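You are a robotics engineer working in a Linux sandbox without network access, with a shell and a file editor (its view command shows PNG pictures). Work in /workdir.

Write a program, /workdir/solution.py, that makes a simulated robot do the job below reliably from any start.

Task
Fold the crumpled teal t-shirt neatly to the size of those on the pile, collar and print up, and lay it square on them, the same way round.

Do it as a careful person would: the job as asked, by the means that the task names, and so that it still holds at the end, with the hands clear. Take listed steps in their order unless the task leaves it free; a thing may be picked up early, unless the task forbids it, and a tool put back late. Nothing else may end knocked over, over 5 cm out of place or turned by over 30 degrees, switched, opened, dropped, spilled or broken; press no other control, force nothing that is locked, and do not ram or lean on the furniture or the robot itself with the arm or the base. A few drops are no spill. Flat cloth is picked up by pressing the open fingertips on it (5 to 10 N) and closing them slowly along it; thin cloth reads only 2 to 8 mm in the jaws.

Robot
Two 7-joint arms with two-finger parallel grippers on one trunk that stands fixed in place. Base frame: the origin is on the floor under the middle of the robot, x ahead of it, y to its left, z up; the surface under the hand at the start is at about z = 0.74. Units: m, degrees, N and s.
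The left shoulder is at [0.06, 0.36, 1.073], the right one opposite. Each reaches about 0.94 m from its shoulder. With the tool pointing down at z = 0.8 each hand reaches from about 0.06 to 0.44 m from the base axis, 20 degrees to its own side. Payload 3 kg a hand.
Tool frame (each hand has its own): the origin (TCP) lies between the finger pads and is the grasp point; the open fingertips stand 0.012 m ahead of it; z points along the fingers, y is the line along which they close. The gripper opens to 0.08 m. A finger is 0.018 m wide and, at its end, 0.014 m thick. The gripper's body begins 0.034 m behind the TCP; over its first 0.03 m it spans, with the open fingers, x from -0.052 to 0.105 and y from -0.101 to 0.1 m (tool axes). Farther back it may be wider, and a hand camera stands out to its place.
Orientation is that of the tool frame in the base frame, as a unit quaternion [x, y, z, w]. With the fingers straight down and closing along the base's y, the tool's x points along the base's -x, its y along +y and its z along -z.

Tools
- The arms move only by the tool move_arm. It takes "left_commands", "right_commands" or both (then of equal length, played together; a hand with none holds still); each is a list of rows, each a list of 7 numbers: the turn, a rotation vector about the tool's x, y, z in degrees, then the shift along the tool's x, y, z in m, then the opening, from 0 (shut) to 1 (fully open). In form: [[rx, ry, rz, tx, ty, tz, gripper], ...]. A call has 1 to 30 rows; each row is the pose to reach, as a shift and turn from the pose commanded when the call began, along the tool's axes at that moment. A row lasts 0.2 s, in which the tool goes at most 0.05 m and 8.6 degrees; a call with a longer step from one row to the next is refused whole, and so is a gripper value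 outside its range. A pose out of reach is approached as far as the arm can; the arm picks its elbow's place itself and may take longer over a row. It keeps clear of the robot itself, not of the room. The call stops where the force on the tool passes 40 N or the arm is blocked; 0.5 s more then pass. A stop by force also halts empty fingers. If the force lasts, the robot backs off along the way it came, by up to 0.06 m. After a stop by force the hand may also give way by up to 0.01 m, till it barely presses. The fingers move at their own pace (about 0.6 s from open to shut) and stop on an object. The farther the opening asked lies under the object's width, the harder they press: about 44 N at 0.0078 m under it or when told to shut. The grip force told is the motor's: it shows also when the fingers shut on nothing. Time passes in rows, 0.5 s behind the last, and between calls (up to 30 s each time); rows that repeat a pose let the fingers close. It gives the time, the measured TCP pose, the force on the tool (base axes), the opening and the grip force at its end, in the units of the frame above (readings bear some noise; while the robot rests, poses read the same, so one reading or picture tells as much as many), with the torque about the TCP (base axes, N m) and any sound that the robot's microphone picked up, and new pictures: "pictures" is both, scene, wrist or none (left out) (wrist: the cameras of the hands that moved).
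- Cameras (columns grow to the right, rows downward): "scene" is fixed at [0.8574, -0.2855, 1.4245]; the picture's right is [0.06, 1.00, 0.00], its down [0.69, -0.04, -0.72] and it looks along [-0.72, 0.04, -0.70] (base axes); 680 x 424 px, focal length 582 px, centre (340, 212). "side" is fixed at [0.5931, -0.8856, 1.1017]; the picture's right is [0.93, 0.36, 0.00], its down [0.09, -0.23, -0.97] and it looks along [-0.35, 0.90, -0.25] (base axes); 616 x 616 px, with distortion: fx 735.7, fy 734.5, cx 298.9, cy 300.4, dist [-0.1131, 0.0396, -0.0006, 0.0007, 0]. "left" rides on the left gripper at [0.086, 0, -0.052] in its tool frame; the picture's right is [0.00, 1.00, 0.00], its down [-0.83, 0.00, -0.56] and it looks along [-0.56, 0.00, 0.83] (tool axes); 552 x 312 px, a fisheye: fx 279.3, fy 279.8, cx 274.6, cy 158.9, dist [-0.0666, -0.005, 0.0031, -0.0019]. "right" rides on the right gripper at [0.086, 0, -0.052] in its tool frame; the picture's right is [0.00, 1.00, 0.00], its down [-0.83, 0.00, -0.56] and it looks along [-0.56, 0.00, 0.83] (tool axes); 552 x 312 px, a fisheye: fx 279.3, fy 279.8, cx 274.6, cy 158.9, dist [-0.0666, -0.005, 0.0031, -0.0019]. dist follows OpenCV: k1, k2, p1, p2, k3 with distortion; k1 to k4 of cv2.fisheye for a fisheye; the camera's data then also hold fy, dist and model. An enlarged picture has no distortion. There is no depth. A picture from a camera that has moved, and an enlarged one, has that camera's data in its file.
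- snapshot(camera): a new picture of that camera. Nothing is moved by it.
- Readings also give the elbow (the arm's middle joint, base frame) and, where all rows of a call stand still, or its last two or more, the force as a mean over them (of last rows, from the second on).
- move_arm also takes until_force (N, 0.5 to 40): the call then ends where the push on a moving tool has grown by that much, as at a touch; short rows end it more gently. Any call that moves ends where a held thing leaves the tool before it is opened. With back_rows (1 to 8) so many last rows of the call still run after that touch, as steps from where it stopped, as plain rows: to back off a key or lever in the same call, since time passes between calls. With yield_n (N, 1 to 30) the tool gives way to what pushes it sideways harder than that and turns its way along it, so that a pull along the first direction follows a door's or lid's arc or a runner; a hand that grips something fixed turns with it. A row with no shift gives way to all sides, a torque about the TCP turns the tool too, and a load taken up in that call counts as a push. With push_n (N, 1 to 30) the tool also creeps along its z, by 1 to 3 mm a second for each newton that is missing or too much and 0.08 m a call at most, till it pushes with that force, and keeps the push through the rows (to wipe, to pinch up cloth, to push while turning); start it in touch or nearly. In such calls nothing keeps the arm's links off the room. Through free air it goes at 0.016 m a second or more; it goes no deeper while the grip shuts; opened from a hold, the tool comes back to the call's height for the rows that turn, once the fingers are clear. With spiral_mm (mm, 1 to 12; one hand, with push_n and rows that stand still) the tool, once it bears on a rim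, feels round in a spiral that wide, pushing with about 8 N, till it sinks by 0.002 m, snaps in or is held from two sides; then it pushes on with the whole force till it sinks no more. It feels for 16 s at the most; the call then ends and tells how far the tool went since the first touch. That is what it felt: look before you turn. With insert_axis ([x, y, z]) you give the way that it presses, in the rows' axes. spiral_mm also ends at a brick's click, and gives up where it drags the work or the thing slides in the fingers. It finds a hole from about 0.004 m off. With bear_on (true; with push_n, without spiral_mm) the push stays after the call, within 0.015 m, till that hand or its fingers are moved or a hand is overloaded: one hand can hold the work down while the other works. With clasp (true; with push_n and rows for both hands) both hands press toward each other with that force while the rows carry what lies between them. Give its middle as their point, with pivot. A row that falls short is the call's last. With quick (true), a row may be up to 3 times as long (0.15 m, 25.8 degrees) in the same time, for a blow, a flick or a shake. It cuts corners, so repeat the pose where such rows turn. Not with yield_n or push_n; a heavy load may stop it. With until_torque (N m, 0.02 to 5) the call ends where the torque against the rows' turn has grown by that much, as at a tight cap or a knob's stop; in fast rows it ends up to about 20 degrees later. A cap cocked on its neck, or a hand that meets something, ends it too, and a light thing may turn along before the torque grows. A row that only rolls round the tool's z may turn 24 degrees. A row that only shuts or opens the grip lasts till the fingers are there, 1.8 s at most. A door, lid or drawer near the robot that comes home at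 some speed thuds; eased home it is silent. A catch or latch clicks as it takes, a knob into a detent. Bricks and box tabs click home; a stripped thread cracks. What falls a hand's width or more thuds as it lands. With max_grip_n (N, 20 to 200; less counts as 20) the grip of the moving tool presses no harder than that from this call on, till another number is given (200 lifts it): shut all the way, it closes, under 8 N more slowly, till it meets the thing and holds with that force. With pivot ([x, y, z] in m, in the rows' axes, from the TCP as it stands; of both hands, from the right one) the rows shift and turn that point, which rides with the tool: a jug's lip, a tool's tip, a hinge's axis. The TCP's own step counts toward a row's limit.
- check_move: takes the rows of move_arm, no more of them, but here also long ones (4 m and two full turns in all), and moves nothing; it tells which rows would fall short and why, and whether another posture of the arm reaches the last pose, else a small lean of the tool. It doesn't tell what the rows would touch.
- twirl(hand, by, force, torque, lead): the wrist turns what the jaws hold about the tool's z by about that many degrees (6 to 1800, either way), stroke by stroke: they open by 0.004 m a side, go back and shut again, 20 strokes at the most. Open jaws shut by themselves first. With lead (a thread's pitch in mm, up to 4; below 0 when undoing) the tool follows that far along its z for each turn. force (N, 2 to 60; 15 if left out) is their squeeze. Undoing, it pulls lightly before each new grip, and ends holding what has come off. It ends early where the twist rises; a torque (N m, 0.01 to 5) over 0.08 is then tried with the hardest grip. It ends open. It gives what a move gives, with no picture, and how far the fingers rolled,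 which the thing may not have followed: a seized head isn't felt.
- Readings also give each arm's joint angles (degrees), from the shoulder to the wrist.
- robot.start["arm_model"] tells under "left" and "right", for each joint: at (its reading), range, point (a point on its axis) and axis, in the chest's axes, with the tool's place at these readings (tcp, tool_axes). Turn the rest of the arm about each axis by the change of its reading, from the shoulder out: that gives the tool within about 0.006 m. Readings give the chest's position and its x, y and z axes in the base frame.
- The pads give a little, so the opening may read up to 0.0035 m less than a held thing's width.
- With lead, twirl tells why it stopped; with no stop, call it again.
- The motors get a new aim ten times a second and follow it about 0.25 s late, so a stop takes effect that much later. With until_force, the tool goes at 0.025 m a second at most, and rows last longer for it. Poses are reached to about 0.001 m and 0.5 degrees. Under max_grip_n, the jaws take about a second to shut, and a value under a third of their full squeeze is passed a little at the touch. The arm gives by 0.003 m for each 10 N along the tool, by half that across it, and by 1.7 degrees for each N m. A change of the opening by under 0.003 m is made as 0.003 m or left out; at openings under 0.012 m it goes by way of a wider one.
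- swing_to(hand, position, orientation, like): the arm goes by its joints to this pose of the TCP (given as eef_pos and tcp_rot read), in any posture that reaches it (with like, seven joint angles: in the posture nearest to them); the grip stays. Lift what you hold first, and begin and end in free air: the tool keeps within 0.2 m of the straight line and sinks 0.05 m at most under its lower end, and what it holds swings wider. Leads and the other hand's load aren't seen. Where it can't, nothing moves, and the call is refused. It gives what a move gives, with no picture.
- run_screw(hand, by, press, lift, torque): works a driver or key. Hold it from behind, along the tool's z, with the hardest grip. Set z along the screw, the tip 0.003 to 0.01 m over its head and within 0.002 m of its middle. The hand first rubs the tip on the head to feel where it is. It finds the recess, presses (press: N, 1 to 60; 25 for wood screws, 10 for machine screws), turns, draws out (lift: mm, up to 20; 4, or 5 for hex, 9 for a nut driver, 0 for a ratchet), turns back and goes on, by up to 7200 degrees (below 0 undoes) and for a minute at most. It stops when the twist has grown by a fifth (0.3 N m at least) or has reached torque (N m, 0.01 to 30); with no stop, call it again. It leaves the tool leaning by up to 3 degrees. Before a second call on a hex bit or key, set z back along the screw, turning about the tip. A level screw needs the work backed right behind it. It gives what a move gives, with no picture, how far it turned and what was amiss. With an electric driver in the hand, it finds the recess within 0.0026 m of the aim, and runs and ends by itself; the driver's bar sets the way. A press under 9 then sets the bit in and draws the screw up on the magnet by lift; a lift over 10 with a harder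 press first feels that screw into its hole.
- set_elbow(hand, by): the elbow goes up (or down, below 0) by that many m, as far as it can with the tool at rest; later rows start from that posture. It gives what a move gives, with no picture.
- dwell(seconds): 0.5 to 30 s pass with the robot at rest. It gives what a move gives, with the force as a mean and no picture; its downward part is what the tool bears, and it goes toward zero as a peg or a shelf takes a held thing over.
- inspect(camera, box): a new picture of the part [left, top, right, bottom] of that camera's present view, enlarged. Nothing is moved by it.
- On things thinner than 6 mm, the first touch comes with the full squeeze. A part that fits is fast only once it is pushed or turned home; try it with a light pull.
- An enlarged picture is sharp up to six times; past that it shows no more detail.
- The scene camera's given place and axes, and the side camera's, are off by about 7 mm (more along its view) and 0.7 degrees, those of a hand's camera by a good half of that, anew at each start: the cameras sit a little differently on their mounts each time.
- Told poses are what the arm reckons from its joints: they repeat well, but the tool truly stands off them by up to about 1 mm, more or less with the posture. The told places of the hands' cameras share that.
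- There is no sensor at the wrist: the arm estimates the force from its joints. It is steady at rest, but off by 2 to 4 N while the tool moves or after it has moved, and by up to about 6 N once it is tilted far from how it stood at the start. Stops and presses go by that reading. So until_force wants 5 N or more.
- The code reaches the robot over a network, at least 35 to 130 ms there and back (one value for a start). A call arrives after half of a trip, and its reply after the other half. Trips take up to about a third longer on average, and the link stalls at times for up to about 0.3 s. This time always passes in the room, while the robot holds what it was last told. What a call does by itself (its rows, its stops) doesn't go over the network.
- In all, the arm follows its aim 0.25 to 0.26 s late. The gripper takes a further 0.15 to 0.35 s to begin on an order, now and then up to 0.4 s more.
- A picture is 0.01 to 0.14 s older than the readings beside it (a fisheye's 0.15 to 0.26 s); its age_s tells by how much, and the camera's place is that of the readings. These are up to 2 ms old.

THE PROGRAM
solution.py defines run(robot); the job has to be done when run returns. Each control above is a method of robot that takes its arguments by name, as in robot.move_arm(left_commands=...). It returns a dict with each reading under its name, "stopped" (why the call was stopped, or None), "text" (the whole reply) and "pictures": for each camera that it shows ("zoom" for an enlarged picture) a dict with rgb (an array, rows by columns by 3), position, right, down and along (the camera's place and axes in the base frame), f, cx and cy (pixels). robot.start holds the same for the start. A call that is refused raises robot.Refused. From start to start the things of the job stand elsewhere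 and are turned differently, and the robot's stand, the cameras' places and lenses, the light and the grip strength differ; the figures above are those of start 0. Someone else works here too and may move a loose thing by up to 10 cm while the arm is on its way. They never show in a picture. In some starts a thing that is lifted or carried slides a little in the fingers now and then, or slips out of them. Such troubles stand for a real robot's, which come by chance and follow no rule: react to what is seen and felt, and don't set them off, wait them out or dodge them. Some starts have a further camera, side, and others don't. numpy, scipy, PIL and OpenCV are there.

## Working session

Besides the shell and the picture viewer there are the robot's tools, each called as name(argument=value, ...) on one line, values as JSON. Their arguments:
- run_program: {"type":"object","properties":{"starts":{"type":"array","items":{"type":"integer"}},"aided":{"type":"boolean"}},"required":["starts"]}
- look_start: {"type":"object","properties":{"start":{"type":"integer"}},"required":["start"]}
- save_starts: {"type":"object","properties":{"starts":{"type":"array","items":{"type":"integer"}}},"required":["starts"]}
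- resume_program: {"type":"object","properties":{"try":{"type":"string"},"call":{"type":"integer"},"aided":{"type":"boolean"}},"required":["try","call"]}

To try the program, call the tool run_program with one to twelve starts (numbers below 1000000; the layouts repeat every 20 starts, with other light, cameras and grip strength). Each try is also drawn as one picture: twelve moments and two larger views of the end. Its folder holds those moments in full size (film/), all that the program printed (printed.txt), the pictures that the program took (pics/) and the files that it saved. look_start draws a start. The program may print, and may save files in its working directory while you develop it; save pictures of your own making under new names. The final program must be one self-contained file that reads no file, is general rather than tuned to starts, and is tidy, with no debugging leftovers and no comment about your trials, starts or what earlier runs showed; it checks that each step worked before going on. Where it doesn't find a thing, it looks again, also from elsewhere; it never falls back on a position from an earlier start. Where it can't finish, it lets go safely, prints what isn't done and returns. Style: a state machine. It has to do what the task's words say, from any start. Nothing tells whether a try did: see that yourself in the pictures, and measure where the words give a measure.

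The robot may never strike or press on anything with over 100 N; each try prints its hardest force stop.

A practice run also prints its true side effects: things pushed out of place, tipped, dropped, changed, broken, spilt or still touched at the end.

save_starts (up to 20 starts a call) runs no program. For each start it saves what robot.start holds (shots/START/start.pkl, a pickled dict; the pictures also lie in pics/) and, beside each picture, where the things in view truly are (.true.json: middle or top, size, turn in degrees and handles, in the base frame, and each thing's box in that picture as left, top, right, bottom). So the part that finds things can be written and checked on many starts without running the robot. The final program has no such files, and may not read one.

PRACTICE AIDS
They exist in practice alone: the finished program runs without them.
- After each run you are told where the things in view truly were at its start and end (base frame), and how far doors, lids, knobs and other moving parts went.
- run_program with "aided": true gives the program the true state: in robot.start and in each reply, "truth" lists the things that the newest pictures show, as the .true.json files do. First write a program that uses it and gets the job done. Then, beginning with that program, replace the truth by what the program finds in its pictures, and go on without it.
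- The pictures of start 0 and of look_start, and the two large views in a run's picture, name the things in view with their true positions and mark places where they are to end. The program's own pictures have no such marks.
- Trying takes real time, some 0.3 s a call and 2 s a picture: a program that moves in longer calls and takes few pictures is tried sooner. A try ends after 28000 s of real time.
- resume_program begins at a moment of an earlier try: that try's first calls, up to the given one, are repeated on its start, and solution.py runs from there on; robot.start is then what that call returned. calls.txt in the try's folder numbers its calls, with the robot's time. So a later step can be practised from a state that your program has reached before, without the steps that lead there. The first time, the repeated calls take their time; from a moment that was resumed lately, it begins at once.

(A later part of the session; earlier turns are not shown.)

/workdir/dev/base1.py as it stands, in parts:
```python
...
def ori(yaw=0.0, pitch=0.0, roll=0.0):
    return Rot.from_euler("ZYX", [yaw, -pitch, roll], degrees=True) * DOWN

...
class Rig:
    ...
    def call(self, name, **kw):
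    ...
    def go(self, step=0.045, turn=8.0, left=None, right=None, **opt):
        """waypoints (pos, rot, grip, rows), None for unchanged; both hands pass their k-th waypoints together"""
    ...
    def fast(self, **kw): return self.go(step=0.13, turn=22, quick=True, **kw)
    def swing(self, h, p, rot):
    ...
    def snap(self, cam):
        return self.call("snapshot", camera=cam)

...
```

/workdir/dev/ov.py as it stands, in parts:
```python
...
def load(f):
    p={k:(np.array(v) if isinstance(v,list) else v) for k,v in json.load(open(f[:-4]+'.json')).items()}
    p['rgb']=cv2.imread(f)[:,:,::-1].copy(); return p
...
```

View /workdir/dev/t.png

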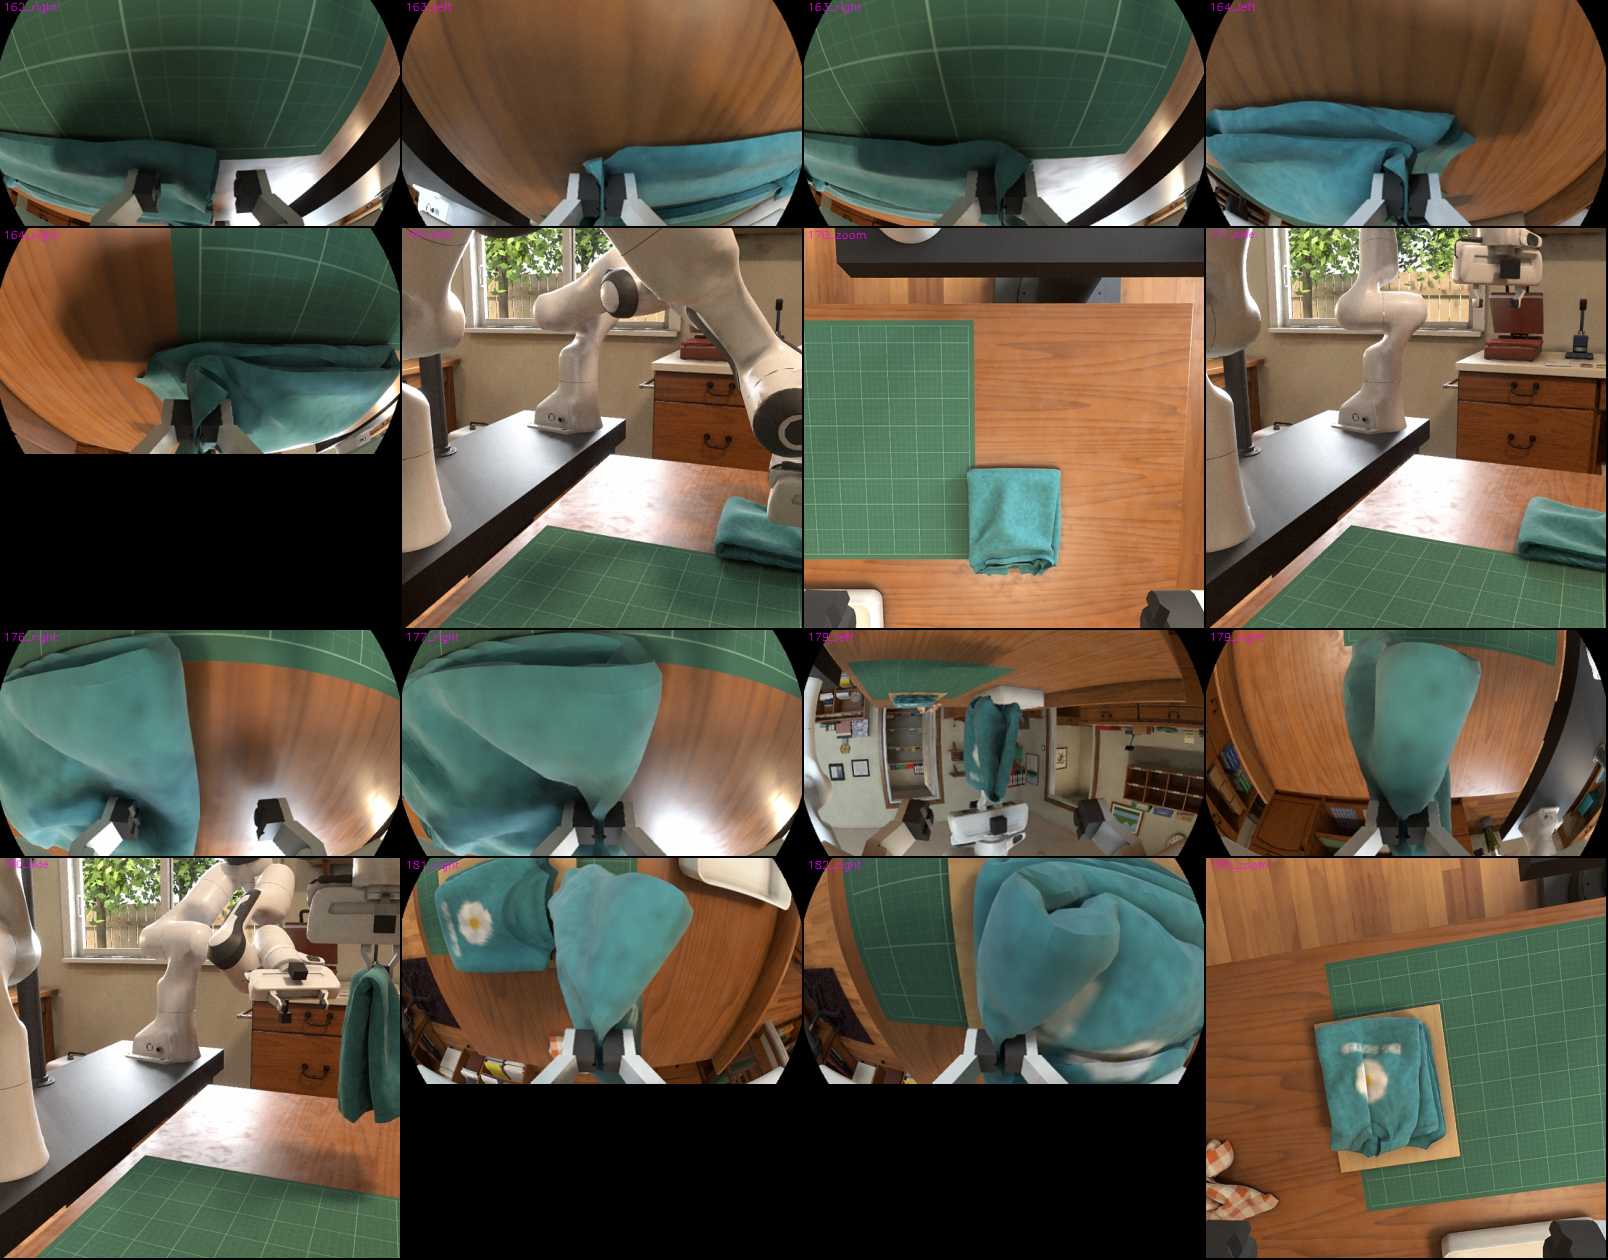

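```bash
cd /workdir; ls; ls dev runs; cat dev/base1.py; cat dev/e3.py
```

```text
dev
pics
runs
shots
solution.py
start0
dev:
base0.py
base1.py
e1.py
e2.py
e3.py
last.sh
m0.png
m1.png
m2.png
m3.png
mont.py
ov.py
t.png
tile.py
vis0.py

runs:
002_start1
003_start0
004_start0
004_start19
004_start3
004_start8
005_start0
006_start0
007_start0
008_start0
009_start0
010_start0
011_start0
012_start0
import time, pickle
import numpy as np, cv2
from scipy.spatial.transform import Rotation as Rot

TABLE = 0.74
DOWN = Rot.from_quat([0, 1, 0, 0])
HANDS = ("left", "right")
SH = {"left": np.array([0.06, 0.36, 1.073]), "right": np.array([0.06, -0.36, 1.073])}
LOG = open("log.txt", "w")
def log(*a): print(*a, file=LOG, flush=True)

def ori(yaw=0.0, pitch=0.0, roll=0.0):
    return Rot.from_euler("ZYX", [yaw, -pitch, roll], degrees=True) * DOWN

def wrist_dist(h, p, rot):
    z = rot.apply([0, 0, 1]); d = np.asarray(p) - 0.207 * z - SH[h]
    a = d @ z
    return np.hypot(np.linalg.norm(d - a * z) - 0.088, a)

def azim(h, p): return np.degrees(np.arctan2(p[1] - SH[h][1], p[0] - SH[h][0]))

def lean(h, p, yaw):
    """least lean in the arm's plane that keeps the wrist in comfortable reach"""
    a = np.radians(azim(h, p)); ax = np.array([np.sin(a), -np.cos(a), 0])
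    best = None
    for t in sorted(range(-40, 91, 2), key=abs):
        r = Rot.from_rotvec(ax * np.radians(t)) * ori(yaw)
        d = wrist_dist(h, p, r); e = max(0.27 - d, d - 0.68, 0)
        if best is None or e < best[0] - 1e-4: best = (e, r)
        if e == 0: break
    return best[1]

class Rig:
    def __init__(self, robot):
        self.robot = robot
        self.n = 0
        self.last = robot.start
        self.pos, self.rot, self.grip = {}, {}, {}
        self.truth = None
        for h in HANDS:
            self.sync(h)
            w = self.last[h + "_width"]
            self.grip[h] = 0.0 if self.last[h + "_grasp_force"] > 5 else min(1.0, w / 0.08)
    def sync(self, h):
        self.pos[h] = np.array(self.last[h + "_eef_pos"], float)
        self.rot[h] = Rot.from_quat(self.last[h + "_tcp_rot"])
    def call(self, name, **kw):
        t = time.time()
        r = getattr(self.robot, name)(**kw)
        self.n += 1
        if "time_s" in r: self.last = r
        L = self.last
        log(f"[{self.n}] {name} {time.time()-t:.0f}s t={L['time_s']} {r.get('stopped') or ''}",
              *[f"{h[0]}:{np.round(L[h+'_eef_pos'],3).tolist()} F{np.round(L[h+'_force']).astype(int).tolist()} w{L[h+'_width']*1000:.1f}" for h in HANDS if h+"_commands" in kw or kw.get("hand")==h])
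        for line in r["text"].split("\n"):
            if len(line.split(":")[0]) > 25 and not line.startswith("stopped") and "joints allow" not in line and name != "inspect": log("   !", line)
        for th in r.get("truth", []) or []:
            if "own_corners" in th:
                self.truth = th
                if r.get("pictures"): log("    ", th["own_corners"], th["neck"], th["lies_open"], th["top_z"])
                break
        if r.get("pictures"):
            pickle.dump({k: v for k, v in r.items()}, open(f"r{self.n:03d}.pkl", "wb"))
        return r
    def play(self, tracks, **opt):
        n = max(len(t) for t in tracks.values())
        pics = opt.pop("pictures", None)
        for i in range(0, n, 30):
            kw = dict(opt); ends = {}
            for h, t in tracks.items():
                t = (t + [t[-1]] * n)[:n][i:i + 30]
                inv = self.rot[h].inv()
                kw[h + "_commands"] = [[*map(float, (inv * r).as_rotvec(degrees=True)), *map(float, inv.apply(p - self.pos[h])), float(g)] for p, r, g in t]
                ends[h] = t[-1]
            if pics and i + 30 >= n: kw["pictures"] = pics
            r = self.call("move_arm", **kw)
            for h, (p, ro, g) in ends.items():
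                self.grip[h] = g
                err = np.linalg.norm(p - r[h + "_eef_pos"])
                if r["stopped"] or "push_n" in opt or err > 0.012:
                    self.sync(h)
                    if "push_n" not in opt: log("   off", h, round(err, 3), r[h + "_joint angles"])
                else: self.pos[h], self.rot[h] = np.array(p), ro
            if r["stopped"]: break
        return r
    def go(self, step=0.045, turn=8.0, left=None, right=None, **opt):
        """waypoints (pos, rot, grip, rows), None for unchanged; both hands pass their k-th waypoints together"""
        ways = {h: w for h, w in (("left", left), ("right", right)) if w}
        cur = {h: (self.pos[h], self.rot[h], self.grip[h]) for h in ways}
        out = {h: [] for h in ways}
        for k in range(max(map(len, ways.values()))):
            n, nxt = 1, {}
            for h, w in ways.items():
                p, r, g, m = (list(w[k] if k < len(w) else ()) + [None] * 4)[:4]
                p0, r0, g0 = cur[h]
                nxt[h] = (p0 if p is None else np.array(p, float), r0 if r is None else r, g0 if g is None else g)
                n = max(n, m or 1, int(np.ceil(max(np.linalg.norm(nxt[h][0] - p0) / step, np.degrees((r0.inv() * nxt[h][1]).magnitude()) / turn))))
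            for h in ways:
                (p0, r0, g0), (p, r, g) = cur[h], nxt[h]
                d = (r0.inv() * r).as_rotvec()
                out[h] += [(p0 + f * (p - p0), r0 * Rot.from_rotvec(d * f), g0 + f * (g - g0)) for f in np.arange(1, n + 1) / n]
            cur = nxt
        return self.play(out, **opt)
    def fast(self, **kw): return self.go(step=0.13, turn=22, quick=True, **kw)
    def swing(self, h, p, rot):
        x = rot.apply([0, 1, 0]); az = azim(h, p)
        rel = np.degrees(np.arctan2(-x[0], x[1])) - az
        j7 = rel if h == "left" else -rel
        j7 = (j7 + 225) % 360 - 225
        like = [-az if h == "left" else az, 0, 0, 115, 0, 65, j7]
        r = self.call("swing_to", hand=h, position=list(map(float, p)), orientation=rot.as_quat().tolist(), like=list(map(float, like)))
        log("   joints", r[h + "_joint angles"])
        self.sync(h)
        return r
    def snap(self, cam):
        return self.call("snapshot", camera=cam)

def look(R, x=0.55, y=-0.40):
    up = {h: [(R.pos[h] * [1, 1, 0] + [0, 0, max(0.90, R.pos[h][2])],)] for h in HANDS}
    up["left"].append(([0.42, 0.12, 1.10], ori(-45, 0), 1.0))
    up["right"].append(([x, y, 1.36], ori(0, -28), 1.0))
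    R.fast(**up)
    return R.call("inspect", camera="right", box=[156, 10, 396, 250])

def pose(h, p, yaw):
    """lean about the closing axis only"""
    best = None
    for t in sorted(range(-36, 17, 2), key=abs):
        d = wrist_dist(h, [p[0], p[1], 0.755], ori(yaw, t)); e = max(0.25 - d, d - 0.69, 0)
        if best is None or e < best[0] - 1e-4: best = (e, ori(yaw, t))
    return best[1]
def pinch(R, picks, force=7, op=0.8, z0=0.770, pics=None):
    """picks: hand -> (xy, rot)"""
    R.fast(**{h: [([p[0], p[1], 0.86], o, op), ([p[0], p[1], 0.80],)] for h, (p, o) in picks.items()})
    r0 = R.go(**{h: [([p[0], p[1], z0],)] for h, (p, o) in picks.items()}, step=0.015)
    z = {h: 0.757 for h in picks}
    for k in range(4):
        r = R.go(**{h: [([*picks[h][0], z[h]],)] for h in picks}, step=0.007)
        f = {h: r[h + "_force"][2] - r0[h + "_force"][2] for h in picks}
        if all(v > force - 2.5 for v in f.values()): break
        for h in picks: z[h] -= min(0.0025, max(0, (force - f[h]) / 3000))
    if pics:
        for h in picks: R.snap(h)
    r = R.go(**{h: [(None, None, 0, 1)] for h in picks}, pictures=pics)
    return all(r[h + "_width"] > 0.0008 for h in picks)
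def release(R, hands, op=0.5):
    R.go(**{h: [(None, None, op)] for h in hands})

def swing2(R, h, p, rot, out):
    x = rot.apply([0, 1, 0]); az = azim(h, p)
    rel = np.degrees(np.arctan2(-x[0], x[1])) - az
    j7 = rel if h == "left" else -rel
    j7 = (j7 + 225) % 360 - 225
    like = [(-az if h == "left" else az) - out, 25, out * 1.2, 115, -out * 0.7, 55, j7 + out * 0.6]
    r = R.call("swing_to", hand=h, position=list(map(float, p)), orientation=rot.as_quat().tolist(), like=list(map(float, like)))
    log("   joints", r[h + "_joint angles"], r[h + "_elbow"]); R.sync(h)

def arcs(R, grips, line, n=12, hf=0.75, zend=0.768, extra=0.0):
    """grips: hand -> xy; line: (point, normal)"""
    tr = {}
    for h, p in grips.items():
        d = (p - line[0]) @ line[1]
        t = []
        for k in range(1, n + 1):
            a = np.pi * k / n
            q = p - line[1] * (d + extra / 2) * (1 - np.cos(a))
            t.append((np.array([*q, 0.755 + (zend - 0.755) * k / n + hf * abs(d) * np.sin(a)]), R.rot[h], 0.0))
        tr[h] = t
    return tr

def run(robot):
    R = Rig(robot)
    a, b = np.array([0.332, -0.115]), np.array([0.330, -0.243])
    oa, ob = ori(-90, 14), ori(90, 14)
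    swing2(R, "left", [a[0], a[1] + 0.04, 0.92], oa, 0)
    swing2(R, "right", [b[0], b[1] - 0.04, 0.92], ob, 0)
    if not pinch(R, {"left": (a, oa), "right": (b, ob)}, op=0.5, pics="wrist"): return
    R.play(arcs(R, {"left": a, "right": b}, (np.array([0.515, 0]), np.array([-1.0, 0])), n=18, hf=0.7, zend=0.778), pictures="both")
    R.snap("side")
    release(R, HANDS, 0.35)
    R.go(left=[(R.pos["left"] + [0, 0.02, 0.08],)], right=[(R.pos["right"] + [0, -0.02, 0.08],)])
    R.fast(left=[([0.42, 0.15, 1.0], ori(-45))])
    look(R, 0.52, -0.2)
    R.snap("side")
    b = np.array([0.525, -0.18])
    swing2(R, "right", [*b, 0.92], ori(90), 0)
    if not pinch(R, {"right": (b, ori(90))}, op=0.8, pics="wrist"): return
    R.go(right=[([0.54, -0.18, 0.85],), ([0.60, -0.20, 1.05],)], left=[(), ([0.45, 0.12, 0.95], ori(-60, 60))], pictures="both")
    R.snap("side")
    R.go(right=[([0.66, -0.78, 1.05], ori(-90)), ([0.66, -0.785, 0.97],)], pictures="wrist")
    R.go(right=[([0.52, -0.785, 0.90],), ([0.385, -0.785, 0.812],)], step=0.025, pictures="both")
    release(R, ["right"], 0.6)
    look(R, 0.50, -0.72)
```

```bash
cd /workdir; cat dev/vis0.py dev/ov.py dev/tile.py dev/last.sh; cat runs/012_start0/calls.txt | tail -60
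```

```text
def project(pic, P):
    d = np.asarray(P, float) - pic["position"]
    x, y, z = d @ pic["right"], d @ pic["down"], d @ pic["along"]
    if pic.get("model") == "fisheye":
        r = np.hypot(x, y) + 1e-12
        t = np.arctan2(r, z)
        k = pic["dist"]
        s = t * (1 + k[0] * t**2 + k[1] * t**4 + k[2] * t**6 + k[3] * t**8) / r
        s = np.where(t < 1.35, s, 1e6)
        a, b = x * s, y * s
    else:
        z = np.maximum(z, 1e-6)
        a, b = x / z, y / z
    return np.stack([pic["f"] * a + pic["cx"], pic.get("fy", pic["f"]) * b + pic["cy"]], -1)

X0, X1, Y0, Y1, PX = 0.15, 1.05, -1.05, 0.25, 0.002
GX, GY = np.meshgrid(np.arange(X0, X1, PX), np.arange(Y0, Y1, PX), indexing="ij")

def ortho(pic, z=TABLE + 0.003):
    uv = project(pic, np.stack([GX, GY, np.full_like(GX, z)], -1)).astype(np.float32)
    return cv2.remap(pic["rgb"], uv[..., 0], uv[..., 1], cv2.INTER_LINEAR)

def teal(rgb):
    f = cv2.GaussianBlur(rgb, (0, 0), 0.8).astype(np.float32) + 1
    r, g, b = f[..., 0], f[..., 1], f[..., 2]
    return (g > 1.15 * r) & ((b - r) / np.maximum(g - r, 1) > 0.66) & (g > 15)

def blob(mask, near):
    m = cv2.morphologyEx(mask.astype(np.uint8), cv2.MORPH_OPEN, np.ones((3, 3)))
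    n, lab, st, c = cv2.connectedComponentsWithStats(m)
    best = min((i for i in range(1, n) if st[i, 4] * PX**2 > 0.01), key=lambda i: np.hypot(X0 + c[i, 1] * PX - near[0], Y0 + c[i, 0] * PX - near[1]))
    return lab == best
import sys, json, numpy as np, cv2
sys.path.insert(0,'/workdir/dev')
from tile import tile
TABLE=0.74
exec(open('/workdir/dev/vis0.py').read())
def load(f):
    p={k:(np.array(v) if isinstance(v,list) else v) for k,v in json.load(open(f[:-4]+'.json')).items()}
    p['rgb']=cv2.imread(f)[:,:,::-1].copy(); return p
def view(f,x0=0.22,x1=0.82,y0=-0.5,y1=0.15,px=0.001,z=0.745,grid=True):
    p=load(f)
    gx,gy=np.meshgrid(np.arange(x0,x1,px),np.arange(y0,y1,px),indexing='ij')
    uv=project(p,np.stack([gx,gy,np.full_like(gx,z)],-1)).astype(np.float32)
    im=cv2.remap(p['rgb'],uv[...,0],uv[...,1],cv2.INTER_CUBIC)[:,:,::-1].copy()
    if grid:
        for x in np.arange(np.ceil(x0*20),x1*20)/20:
            r=int(round((x-x0)/px)); cv2.putText(im,f'{x:.2f}',(0,r+4),0,0.35,(255,255,255),1)
            for y in np.arange(np.ceil(y0*20),y1*20)/20:
                c=int(round((y-y0)/px)); cv2.drawMarker(im,(c,r),(0,255,255),0,3,1)
        for y in np.arange(np.ceil(y0*20),y1*20)/20:
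            cv2.putText(im,f'{y:.2f}',(int((y-y0)/px)-16,10),0,0.35,(255,255,255),1)
    return im
if __name__=='__main__':
    b=[float(v) for v in sys.argv[1].split(',')]
    tile([view(f,*b) for f in sys.argv[2:]],3,'/workdir/dev/t.png')
import sys, cv2, numpy as np
def tile(ims, cols, out=None, w=None):
    if w: ims=[cv2.resize(i,(w,int(i.shape[0]*w/i.shape[1])),interpolation=cv2.INTER_AREA if i.shape[1]>w else cv2.INTER_CUBIC) for i in ims]
    rows=[]
    for k in range(0,len(ims),cols):
        r=ims[k:k+cols]; H=max(i.shape[0] for i in r)
        rows.append(np.hstack([np.pad(i,((0,H-i.shape[0]+2),(0,2),(0,0))) for i in r]))
    W=max(r.shape[1] for r in rows)
    im=np.vstack([np.pad(r,((0,0),(0,W-r.shape[1]),(0,0))) for r in rows])
    if out: cv2.imwrite(out,im)
    return im
if __name__=='__main__':
    cols=int(sys.argv[1]); w=int(sys.argv[2]); ims=[]
    for f in sys.argv[3:]:
        im=cv2.imread(f); cv2.putText(im,f.split('/')[-1][:-4],(4,14),0,0.5,(255,0,255),1); ims.append(im)
    tile(ims,cols,'/workdir/dev/t.png',w or None)
cd /workdir; date; d=$(ls -d runs/* | tail -1); echo $d; cat $d/log.txt; tail -1 $d/calls.txt; python3 dev/tile.py ${3:-3} ${4:-500} $(ls $d/pics/*.png | grep -E "${1:-zoom}" | sort | tail -${2:-3})
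87 182.5 s move_arm
88 184.8 s move_arm
89 184.9 s inspect
90 185.0 s inspect
91 188.3 s swing_to
92 192.1 s swing_to
93 193.6 s move_arm
94 194.8 s move_arm
95 195.8 s move_arm
96 196.6 s move_arm
97 197.4 s move_arm
98 198.1 s move_arm
99 199.9 s move_arm
100 203.1 s move_arm
101 208.7 s move_arm
102 212.2 s move_arm
103 212.3 s inspect
104 217.3 s swing_to
105 221.2 s swing_to
106 223.0 s move_arm
107 224.2 s move_arm
108 225.1 s move_arm
109 225.9 s move_arm
110 226.7 s move_arm
111 227.6 s move_arm
112 229.9 s move_arm
113 233.1 s move_arm
114 238.7 s move_arm
115 242.4 s move_arm
116 242.4 s inspect
117 244.6 s swing_to
118 249.9 s swing_to
119 251.5 s move_arm
120 252.7 s move_arm
121 253.7 s move_arm
122 254.4 s move_arm
123 254.5 s snapshot
124 254.6 s snapshot
125 255.8 s move_arm
126 260.1 s move_arm
127 260.2 s snapshot
128 261.5 s move_arm
129 262.6 s move_arm
130 264.3 s move_arm
131 266.6 s move_arm
132 266.6 s inspect
133 266.7 s snapshot
134 270.2 s swing_to
135 271.2 s move_arm
136 272.4 s move_arm
137 273.3 s move_arm
138 273.4 s snapshot
139 275.2 s move_arm
140 278.1 s move_arm
141 278.2 s snapshot
142 283.8 s move_arm
143 287.2 s move_arm
144 288.4 s move_arm
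145 291.3 s move_arm
146 291.4 s inspect
```

```bash
cd /workdir; ls runs/012_start0/pics | tail -40; python3 dev/tile.py 3 500 runs/010_start0/pics/118_zoom.png $(ls runs/011_start0/pics/*zoom.png | tail -2) $(ls runs/012_start0/pics/*zoom.png | tail -2) start0/pics/000_scene.png
```

```text
161_left.json
161_left.png
162_right.json
162_right.png
163_left.json
163_left.png
163_right.json
163_right.png
164_left.json
164_left.png
164_right.json
164_right.png
164_scene.json
164_scene.png
165_side.json
165_side.png
170_zoom.json
170_zoom.png
171_side.json
171_side.png
176_right.json
176_right.png
177_right.json
177_right.png
179_left.json
179_left.png
179_right.json
179_right.png
179_scene.json
179_scene.png
180_side.json
180_side.png
181_right.json
181_right.png
182_right.json
182_right.png
182_scene.json
182_scene.png
185_zoom.json
185_zoom.png
```

View /workdir/dev/t.png

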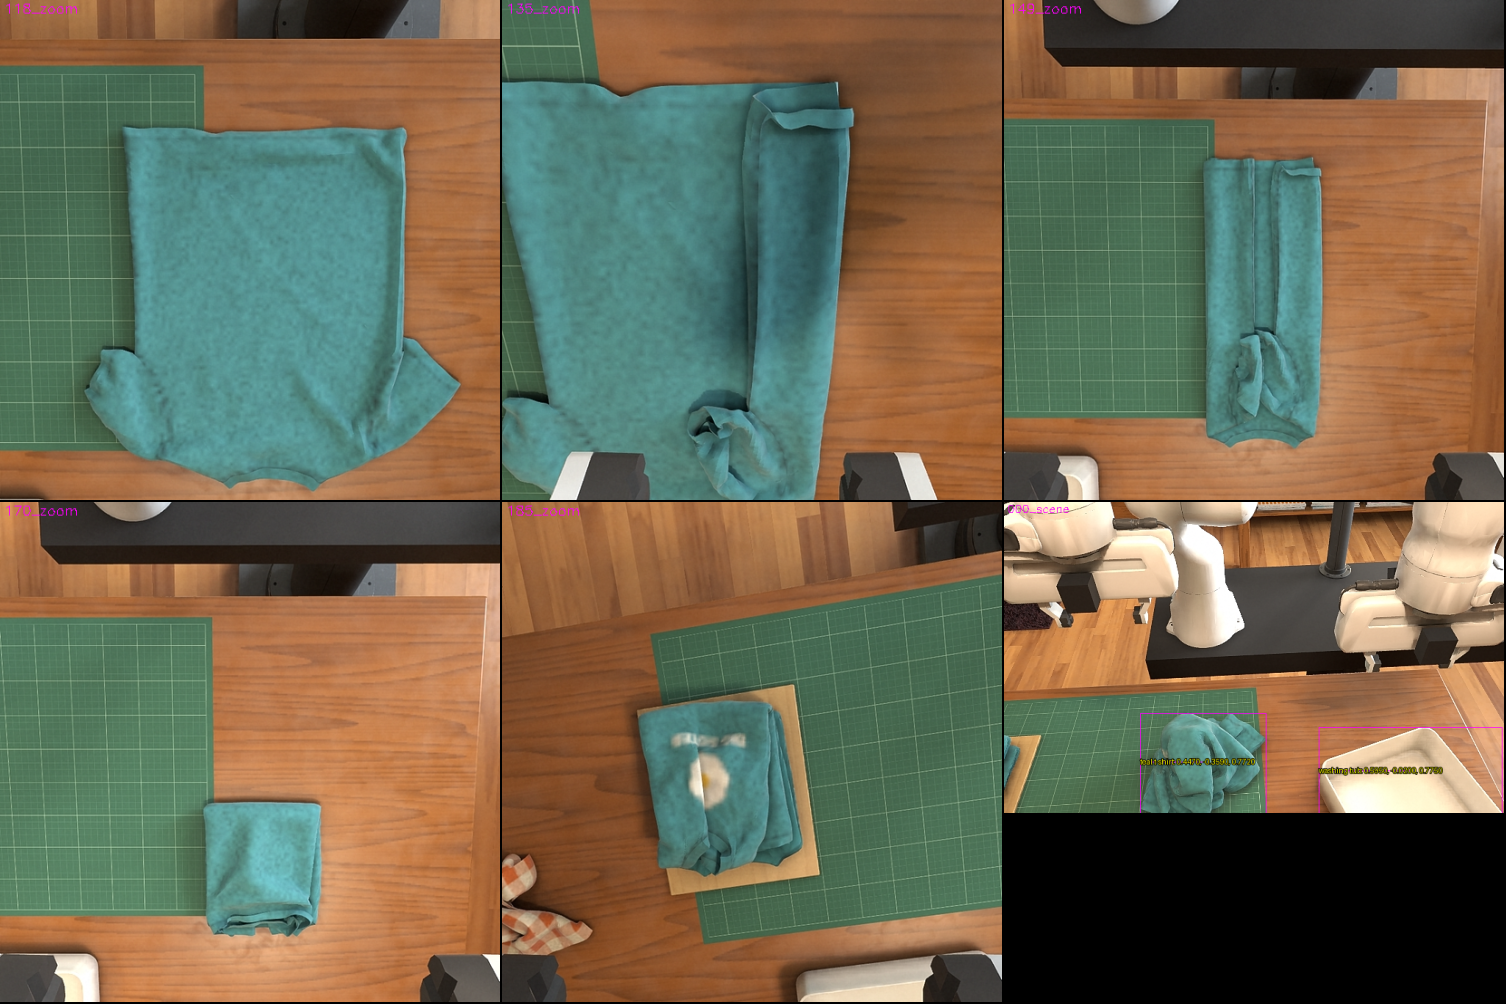

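```bash
cd /workdir; d=runs/012_start0/pics; python3 dev/tile.py 3 520 $d/165_side.png $d/171_side.png $d/180_side.png $d/179_scene.png $d/179_left.png $d/177_right.png $d/179_right.png $d/182_right.png $d/182_scene.png; cat runs/012_start0/log.txt | tail -32; python3 -c "
import json;print(json.dumps(json.load(open('shots/0/pics/000_scene.true.json')))[:2500])" 2>/dev/null || ls shots/0 shots/0/pics
```

```text
     [[0.719, -0.2, 0.794], [0.715, -0.144, 0.792], [0.604, -0.174, 0.75], [0.633, -0.191, 0.755]] [0.727, -0.172, 0.742] 0.24 0.796
[12] move_arm 6s t=261.5  l:[0.698, -0.117, 0.779] F[0, -1, 1] w27.8 r:[0.701, -0.243, 0.779] F[-1, 0, 0] w27.8
[13] move_arm 4s t=262.6  l:[0.697, -0.096, 0.859] F[1, -3, 0] w27.8 r:[0.7, -0.263, 0.86] F[0, 0, 0] w27.8
[14] move_arm 1s t=264.3  l:[0.42, 0.151, 1.0] F[1, -2, 1] w27.8
[15] move_arm 1s t=266.6  l:[0.42, 0.12, 1.1] F[1, -1, 0] w79.9 r:[0.519, -0.2, 1.361] F[-1, 0, -3] w79.5
[16] inspect 1s t=266.6 
     [[0.736, -0.187, 0.742], [0.737, -0.15, 0.743], [0.603, -0.174, 0.75], [0.632, -0.19, 0.756]] [0.727, -0.172, 0.742] 0.25 0.787
[17] snapshot 1s t=266.6 
     [[0.736, -0.187, 0.742], [0.737, -0.15, 0.743], [0.603, -0.174, 0.75], [0.632, -0.19, 0.756]] [0.727, -0.172, 0.742] 0.25 0.787
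[18] swing_to 3s t=270.2  r:[0.525, -0.18, 0.92] F[0, -2, 0] w79.5
   joints [18.4, 5.2, 2.7, 137.0, -0.3, 37.9, -68.7] [0.1639, -0.3209, 1.3801]
[19] move_arm 2s t=271.2  r:[0.525, -0.18, 0.8] F[0, -1, 0] w63.6
[20] move_arm 6s t=272.4  r:[0.525, -0.18, 0.77] F[-1, -1, 0] w63.6
[21] move_arm 6s t=273.3  r:[0.527, -0.179, 0.76] F[-2, -3, 7] w63.3
[22] snapshot 1s t=273.3 
     [[0.731, -0.186, 0.744], [0.737, -0.15, 0.743], [0.604, -0.173, 0.747], [0.631, -0.19, 0.756]] [0.727, -0.172, 0.742] 0.25 0.786
[23] move_arm 9s t=275.2  r:[0.526, -0.179, 0.759] F[1, -1, 6] w4.4
     [[0.707, -0.186, 0.747], [0.715, -0.149, 0.745], [0.583, -0.173, 0.749], [0.611, -0.189, 0.757]] [0.707, -0.17, 0.742] 0.24 0.784
[24] move_arm 14s t=278.1  l:[0.451, 0.12, 0.95] F[2, -1, 1] w79.9 r:[0.6, -0.2, 1.05] F[0, -2, -1] w4.4
     [[0.636, -0.227, 0.854], [0.619, -0.175, 0.85], [0.615, -0.192, 0.966], [0.606, -0.213, 0.926]] [0.629, -0.196, 0.853] 0.11 1.056
[25] snapshot 1s t=278.1 
     [[0.633, -0.226, 0.854], [0.617, -0.173, 0.85], [0.615, -0.191, 0.966], [0.605, -0.212, 0.926]] [0.627, -0.195, 0.853] 0.1 1.056
[26] move_arm 23s t=283.8  r:[0.659, -0.786, 0.971] F[0, -1, -1] w4.1
     [[0.625, -0.758, 0.771], [0.635, -0.814, 0.768], [0.646, -0.791, 0.883], [0.657, -0.773, 0.84]] [0.637, -0.783, 0.773] 0.1 0.974
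[27] move_arm 17s t=287.2  r:[0.385, -0.784, 0.813] F[1, -1, 2] w4.1
     [[0.568, -0.762, 0.8], [0.565, -0.829, 0.799], [0.455, -0.797, 0.794], [0.491, -0.77, 0.814]] [0.557, -0.798, 0.802] 0.22 0.847
[28] move_arm 6s t=288.4  r:[0.384, -0.784, 0.812] F[0, -2, 0] w48.1
[29] move_arm 7s t=291.3  l:[0.42, 0.121, 1.1] F[0, -3, 1] w79.9 r:[0.486, -0.726, 1.315] F[1, -1, -2] w79.9
   ! right hand out of reach, approached as far as the arm can: row 6 (row 6: the arm is stretched; short by 0.047 m and 9.0 degrees)
   off right 0.047 [-23.6, 37.9, -30.6, 26.4, -0.5, 137.8, -42.7]
[30] inspect 1s t=291.3 
     [[0.569, -0.761, 0.799], [0.565, -0.829, 0.798], [0.456, -0.798, 0.797], [0.494, -0.769, 0.814]] [0.558, -0.798, 0.801] 0.24 0.843
{"time_s": 0.0, "things": [{"name": "teal t-shirt", "centre": [0.447, -0.359, 0.772], "corners": [[0.349, -0.315, 0.742], [0.518, -0.458, 0.744], [0.548, -0.41, 0.744], [0.4, -0.242, 0.748]], "top_z": 0.851, "own_corners": [[0.526, -0.354, 0.741], [0.454, -0.363, 0.741], [0.398, -0.261, 0.741], [0.502, -0.436, 0.741]], "lies_open": 0.2, "neck": [0.363, -0.337, 0.745], "box": [185, 288, 356, 424]}, {"name": "washing tub", "centre": [0.595, -0.02, 0.775], "size": [0.285, 0.215, 0.07], "yaw": 17.0, "tilt": 0, "foot_top_z": [0.74, 0.81], "box": [428, 307, 677, 424]}]}
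```

View /workdir/dev/t.png

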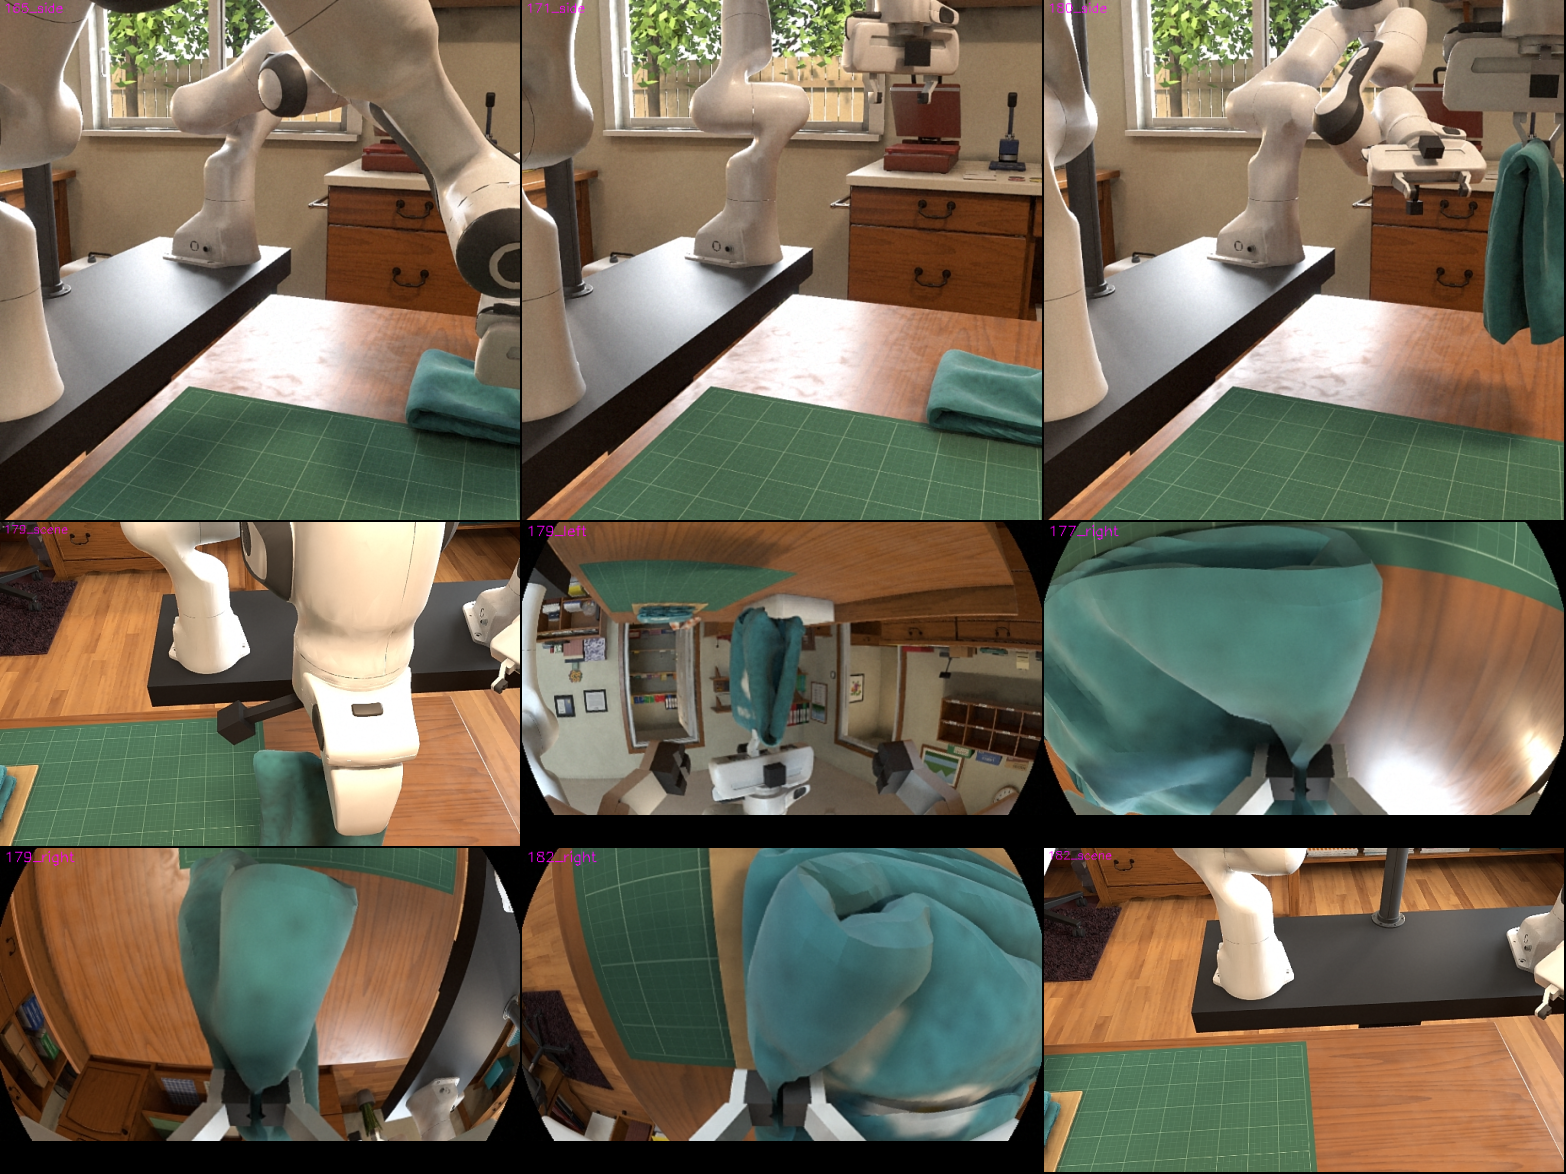

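```bash
cd /workdir; python3 dev/ov.py 0.30,0.66,-0.96,-0.60,0.0005,0.81 runs/012_start0/pics/185_zoom.png; python3 - <<'E'
import json,glob
for f in glob.glob('shots/0/pics/*.true.json'):
    for t in json.load(open(f))['things']:
        if 'teal t' not in t['name']: print(f[-20:],t)
E
```

```text
s/000_side.true.json {'name': 'washing tub', 'centre': [0.595, -0.02, 0.775], 'size': [0.285, 0.215, 0.07], 'yaw': 17.0, 'tilt': 0, 'foot_top_z': [0.74, 0.81], 'box': [433, 337, 623, 461]}
/000_scene.true.json {'name': 'washing tub', 'centre': [0.595, -0.02, 0.775], 'size': [0.285, 0.215, 0.07], 'yaw': 17.0, 'tilt': 0, 'foot_top_z': [0.74, 0.81], 'box': [428, 307, 677, 424]}
/000_right.true.json {'name': 'washing tub', 'centre': [0.595, -0.02, 0.775], 'size': [0.285, 0.215, 0.07], 'yaw': 17.0, 'tilt': 0, 'foot_top_z': [0.74, 0.81], 'box': [428, 67, 530, 232]}
s/000_left.true.json {'name': 'washing tub', 'centre': [0.595, -0.02, 0.775], 'size': [0.285, 0.215, 0.07], 'yaw': 17.0, 'tilt': 0, 'foot_top_z': [0.74, 0.81], 'box': [186, 29, 390, 247]}
```

View /workdir/dev/t.png

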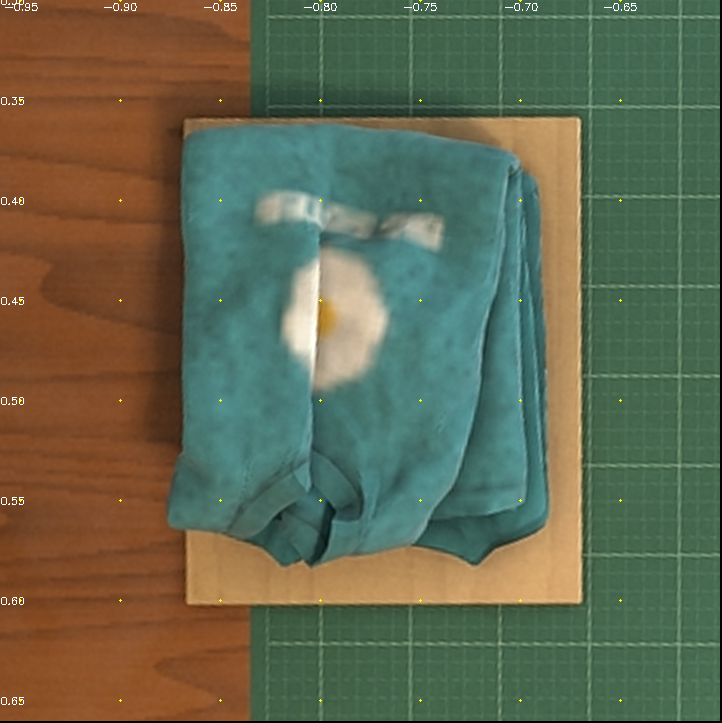

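```bash
cd /workdir; cat > dev/e4.py <<'E'
def press(R, h, p, o, op, z0, force=6, zmin=0.79):
    R.fast(**{h: [([p[0], p[1], z0 + 0.06], o, op)]})
    r0 = R.go(**{h: [([p[0], p[1], z0],)]}, step=0.02)
    z = z0
    while z > zmin:
        z -= 0.003
        r = R.go(**{h: [([p[0], p[1], z],)]})
        if r[h + "_force"][2] - r0[h + "_force"][2] > force - 2: break
def peek(R):
    R.fast(right=[([R.pos["right"][0], R.pos["right"][1], 0.92],), ([0.47, -0.78, 1.15], ori(0, -28), 1.0)])
    R.call("inspect", camera="right", box=[156, 10, 396, 250])
def run(robot):
    R = Rig(robot)
    R.swing("right", [0.50, -0.80, 0.95], ori(0))
    for x in (0.47, 0.52):
        press(R, "right", (x, -0.803), ori(0), 0.35, 0.821)
        R.go(right=[(None, None, 1.0)], pictures="wrist")
        peek(R)
    for p in ((0.385, -0.83), (0.385, -0.75), (0.47, -0.79)):
        press(R, "right", p, ori(0), 0.5, 0.818, 14)
    peek(R)
    R.snap("side")
E
cat dev/base1.py dev/e4.py > solution.py
```

```text
(no output)
```

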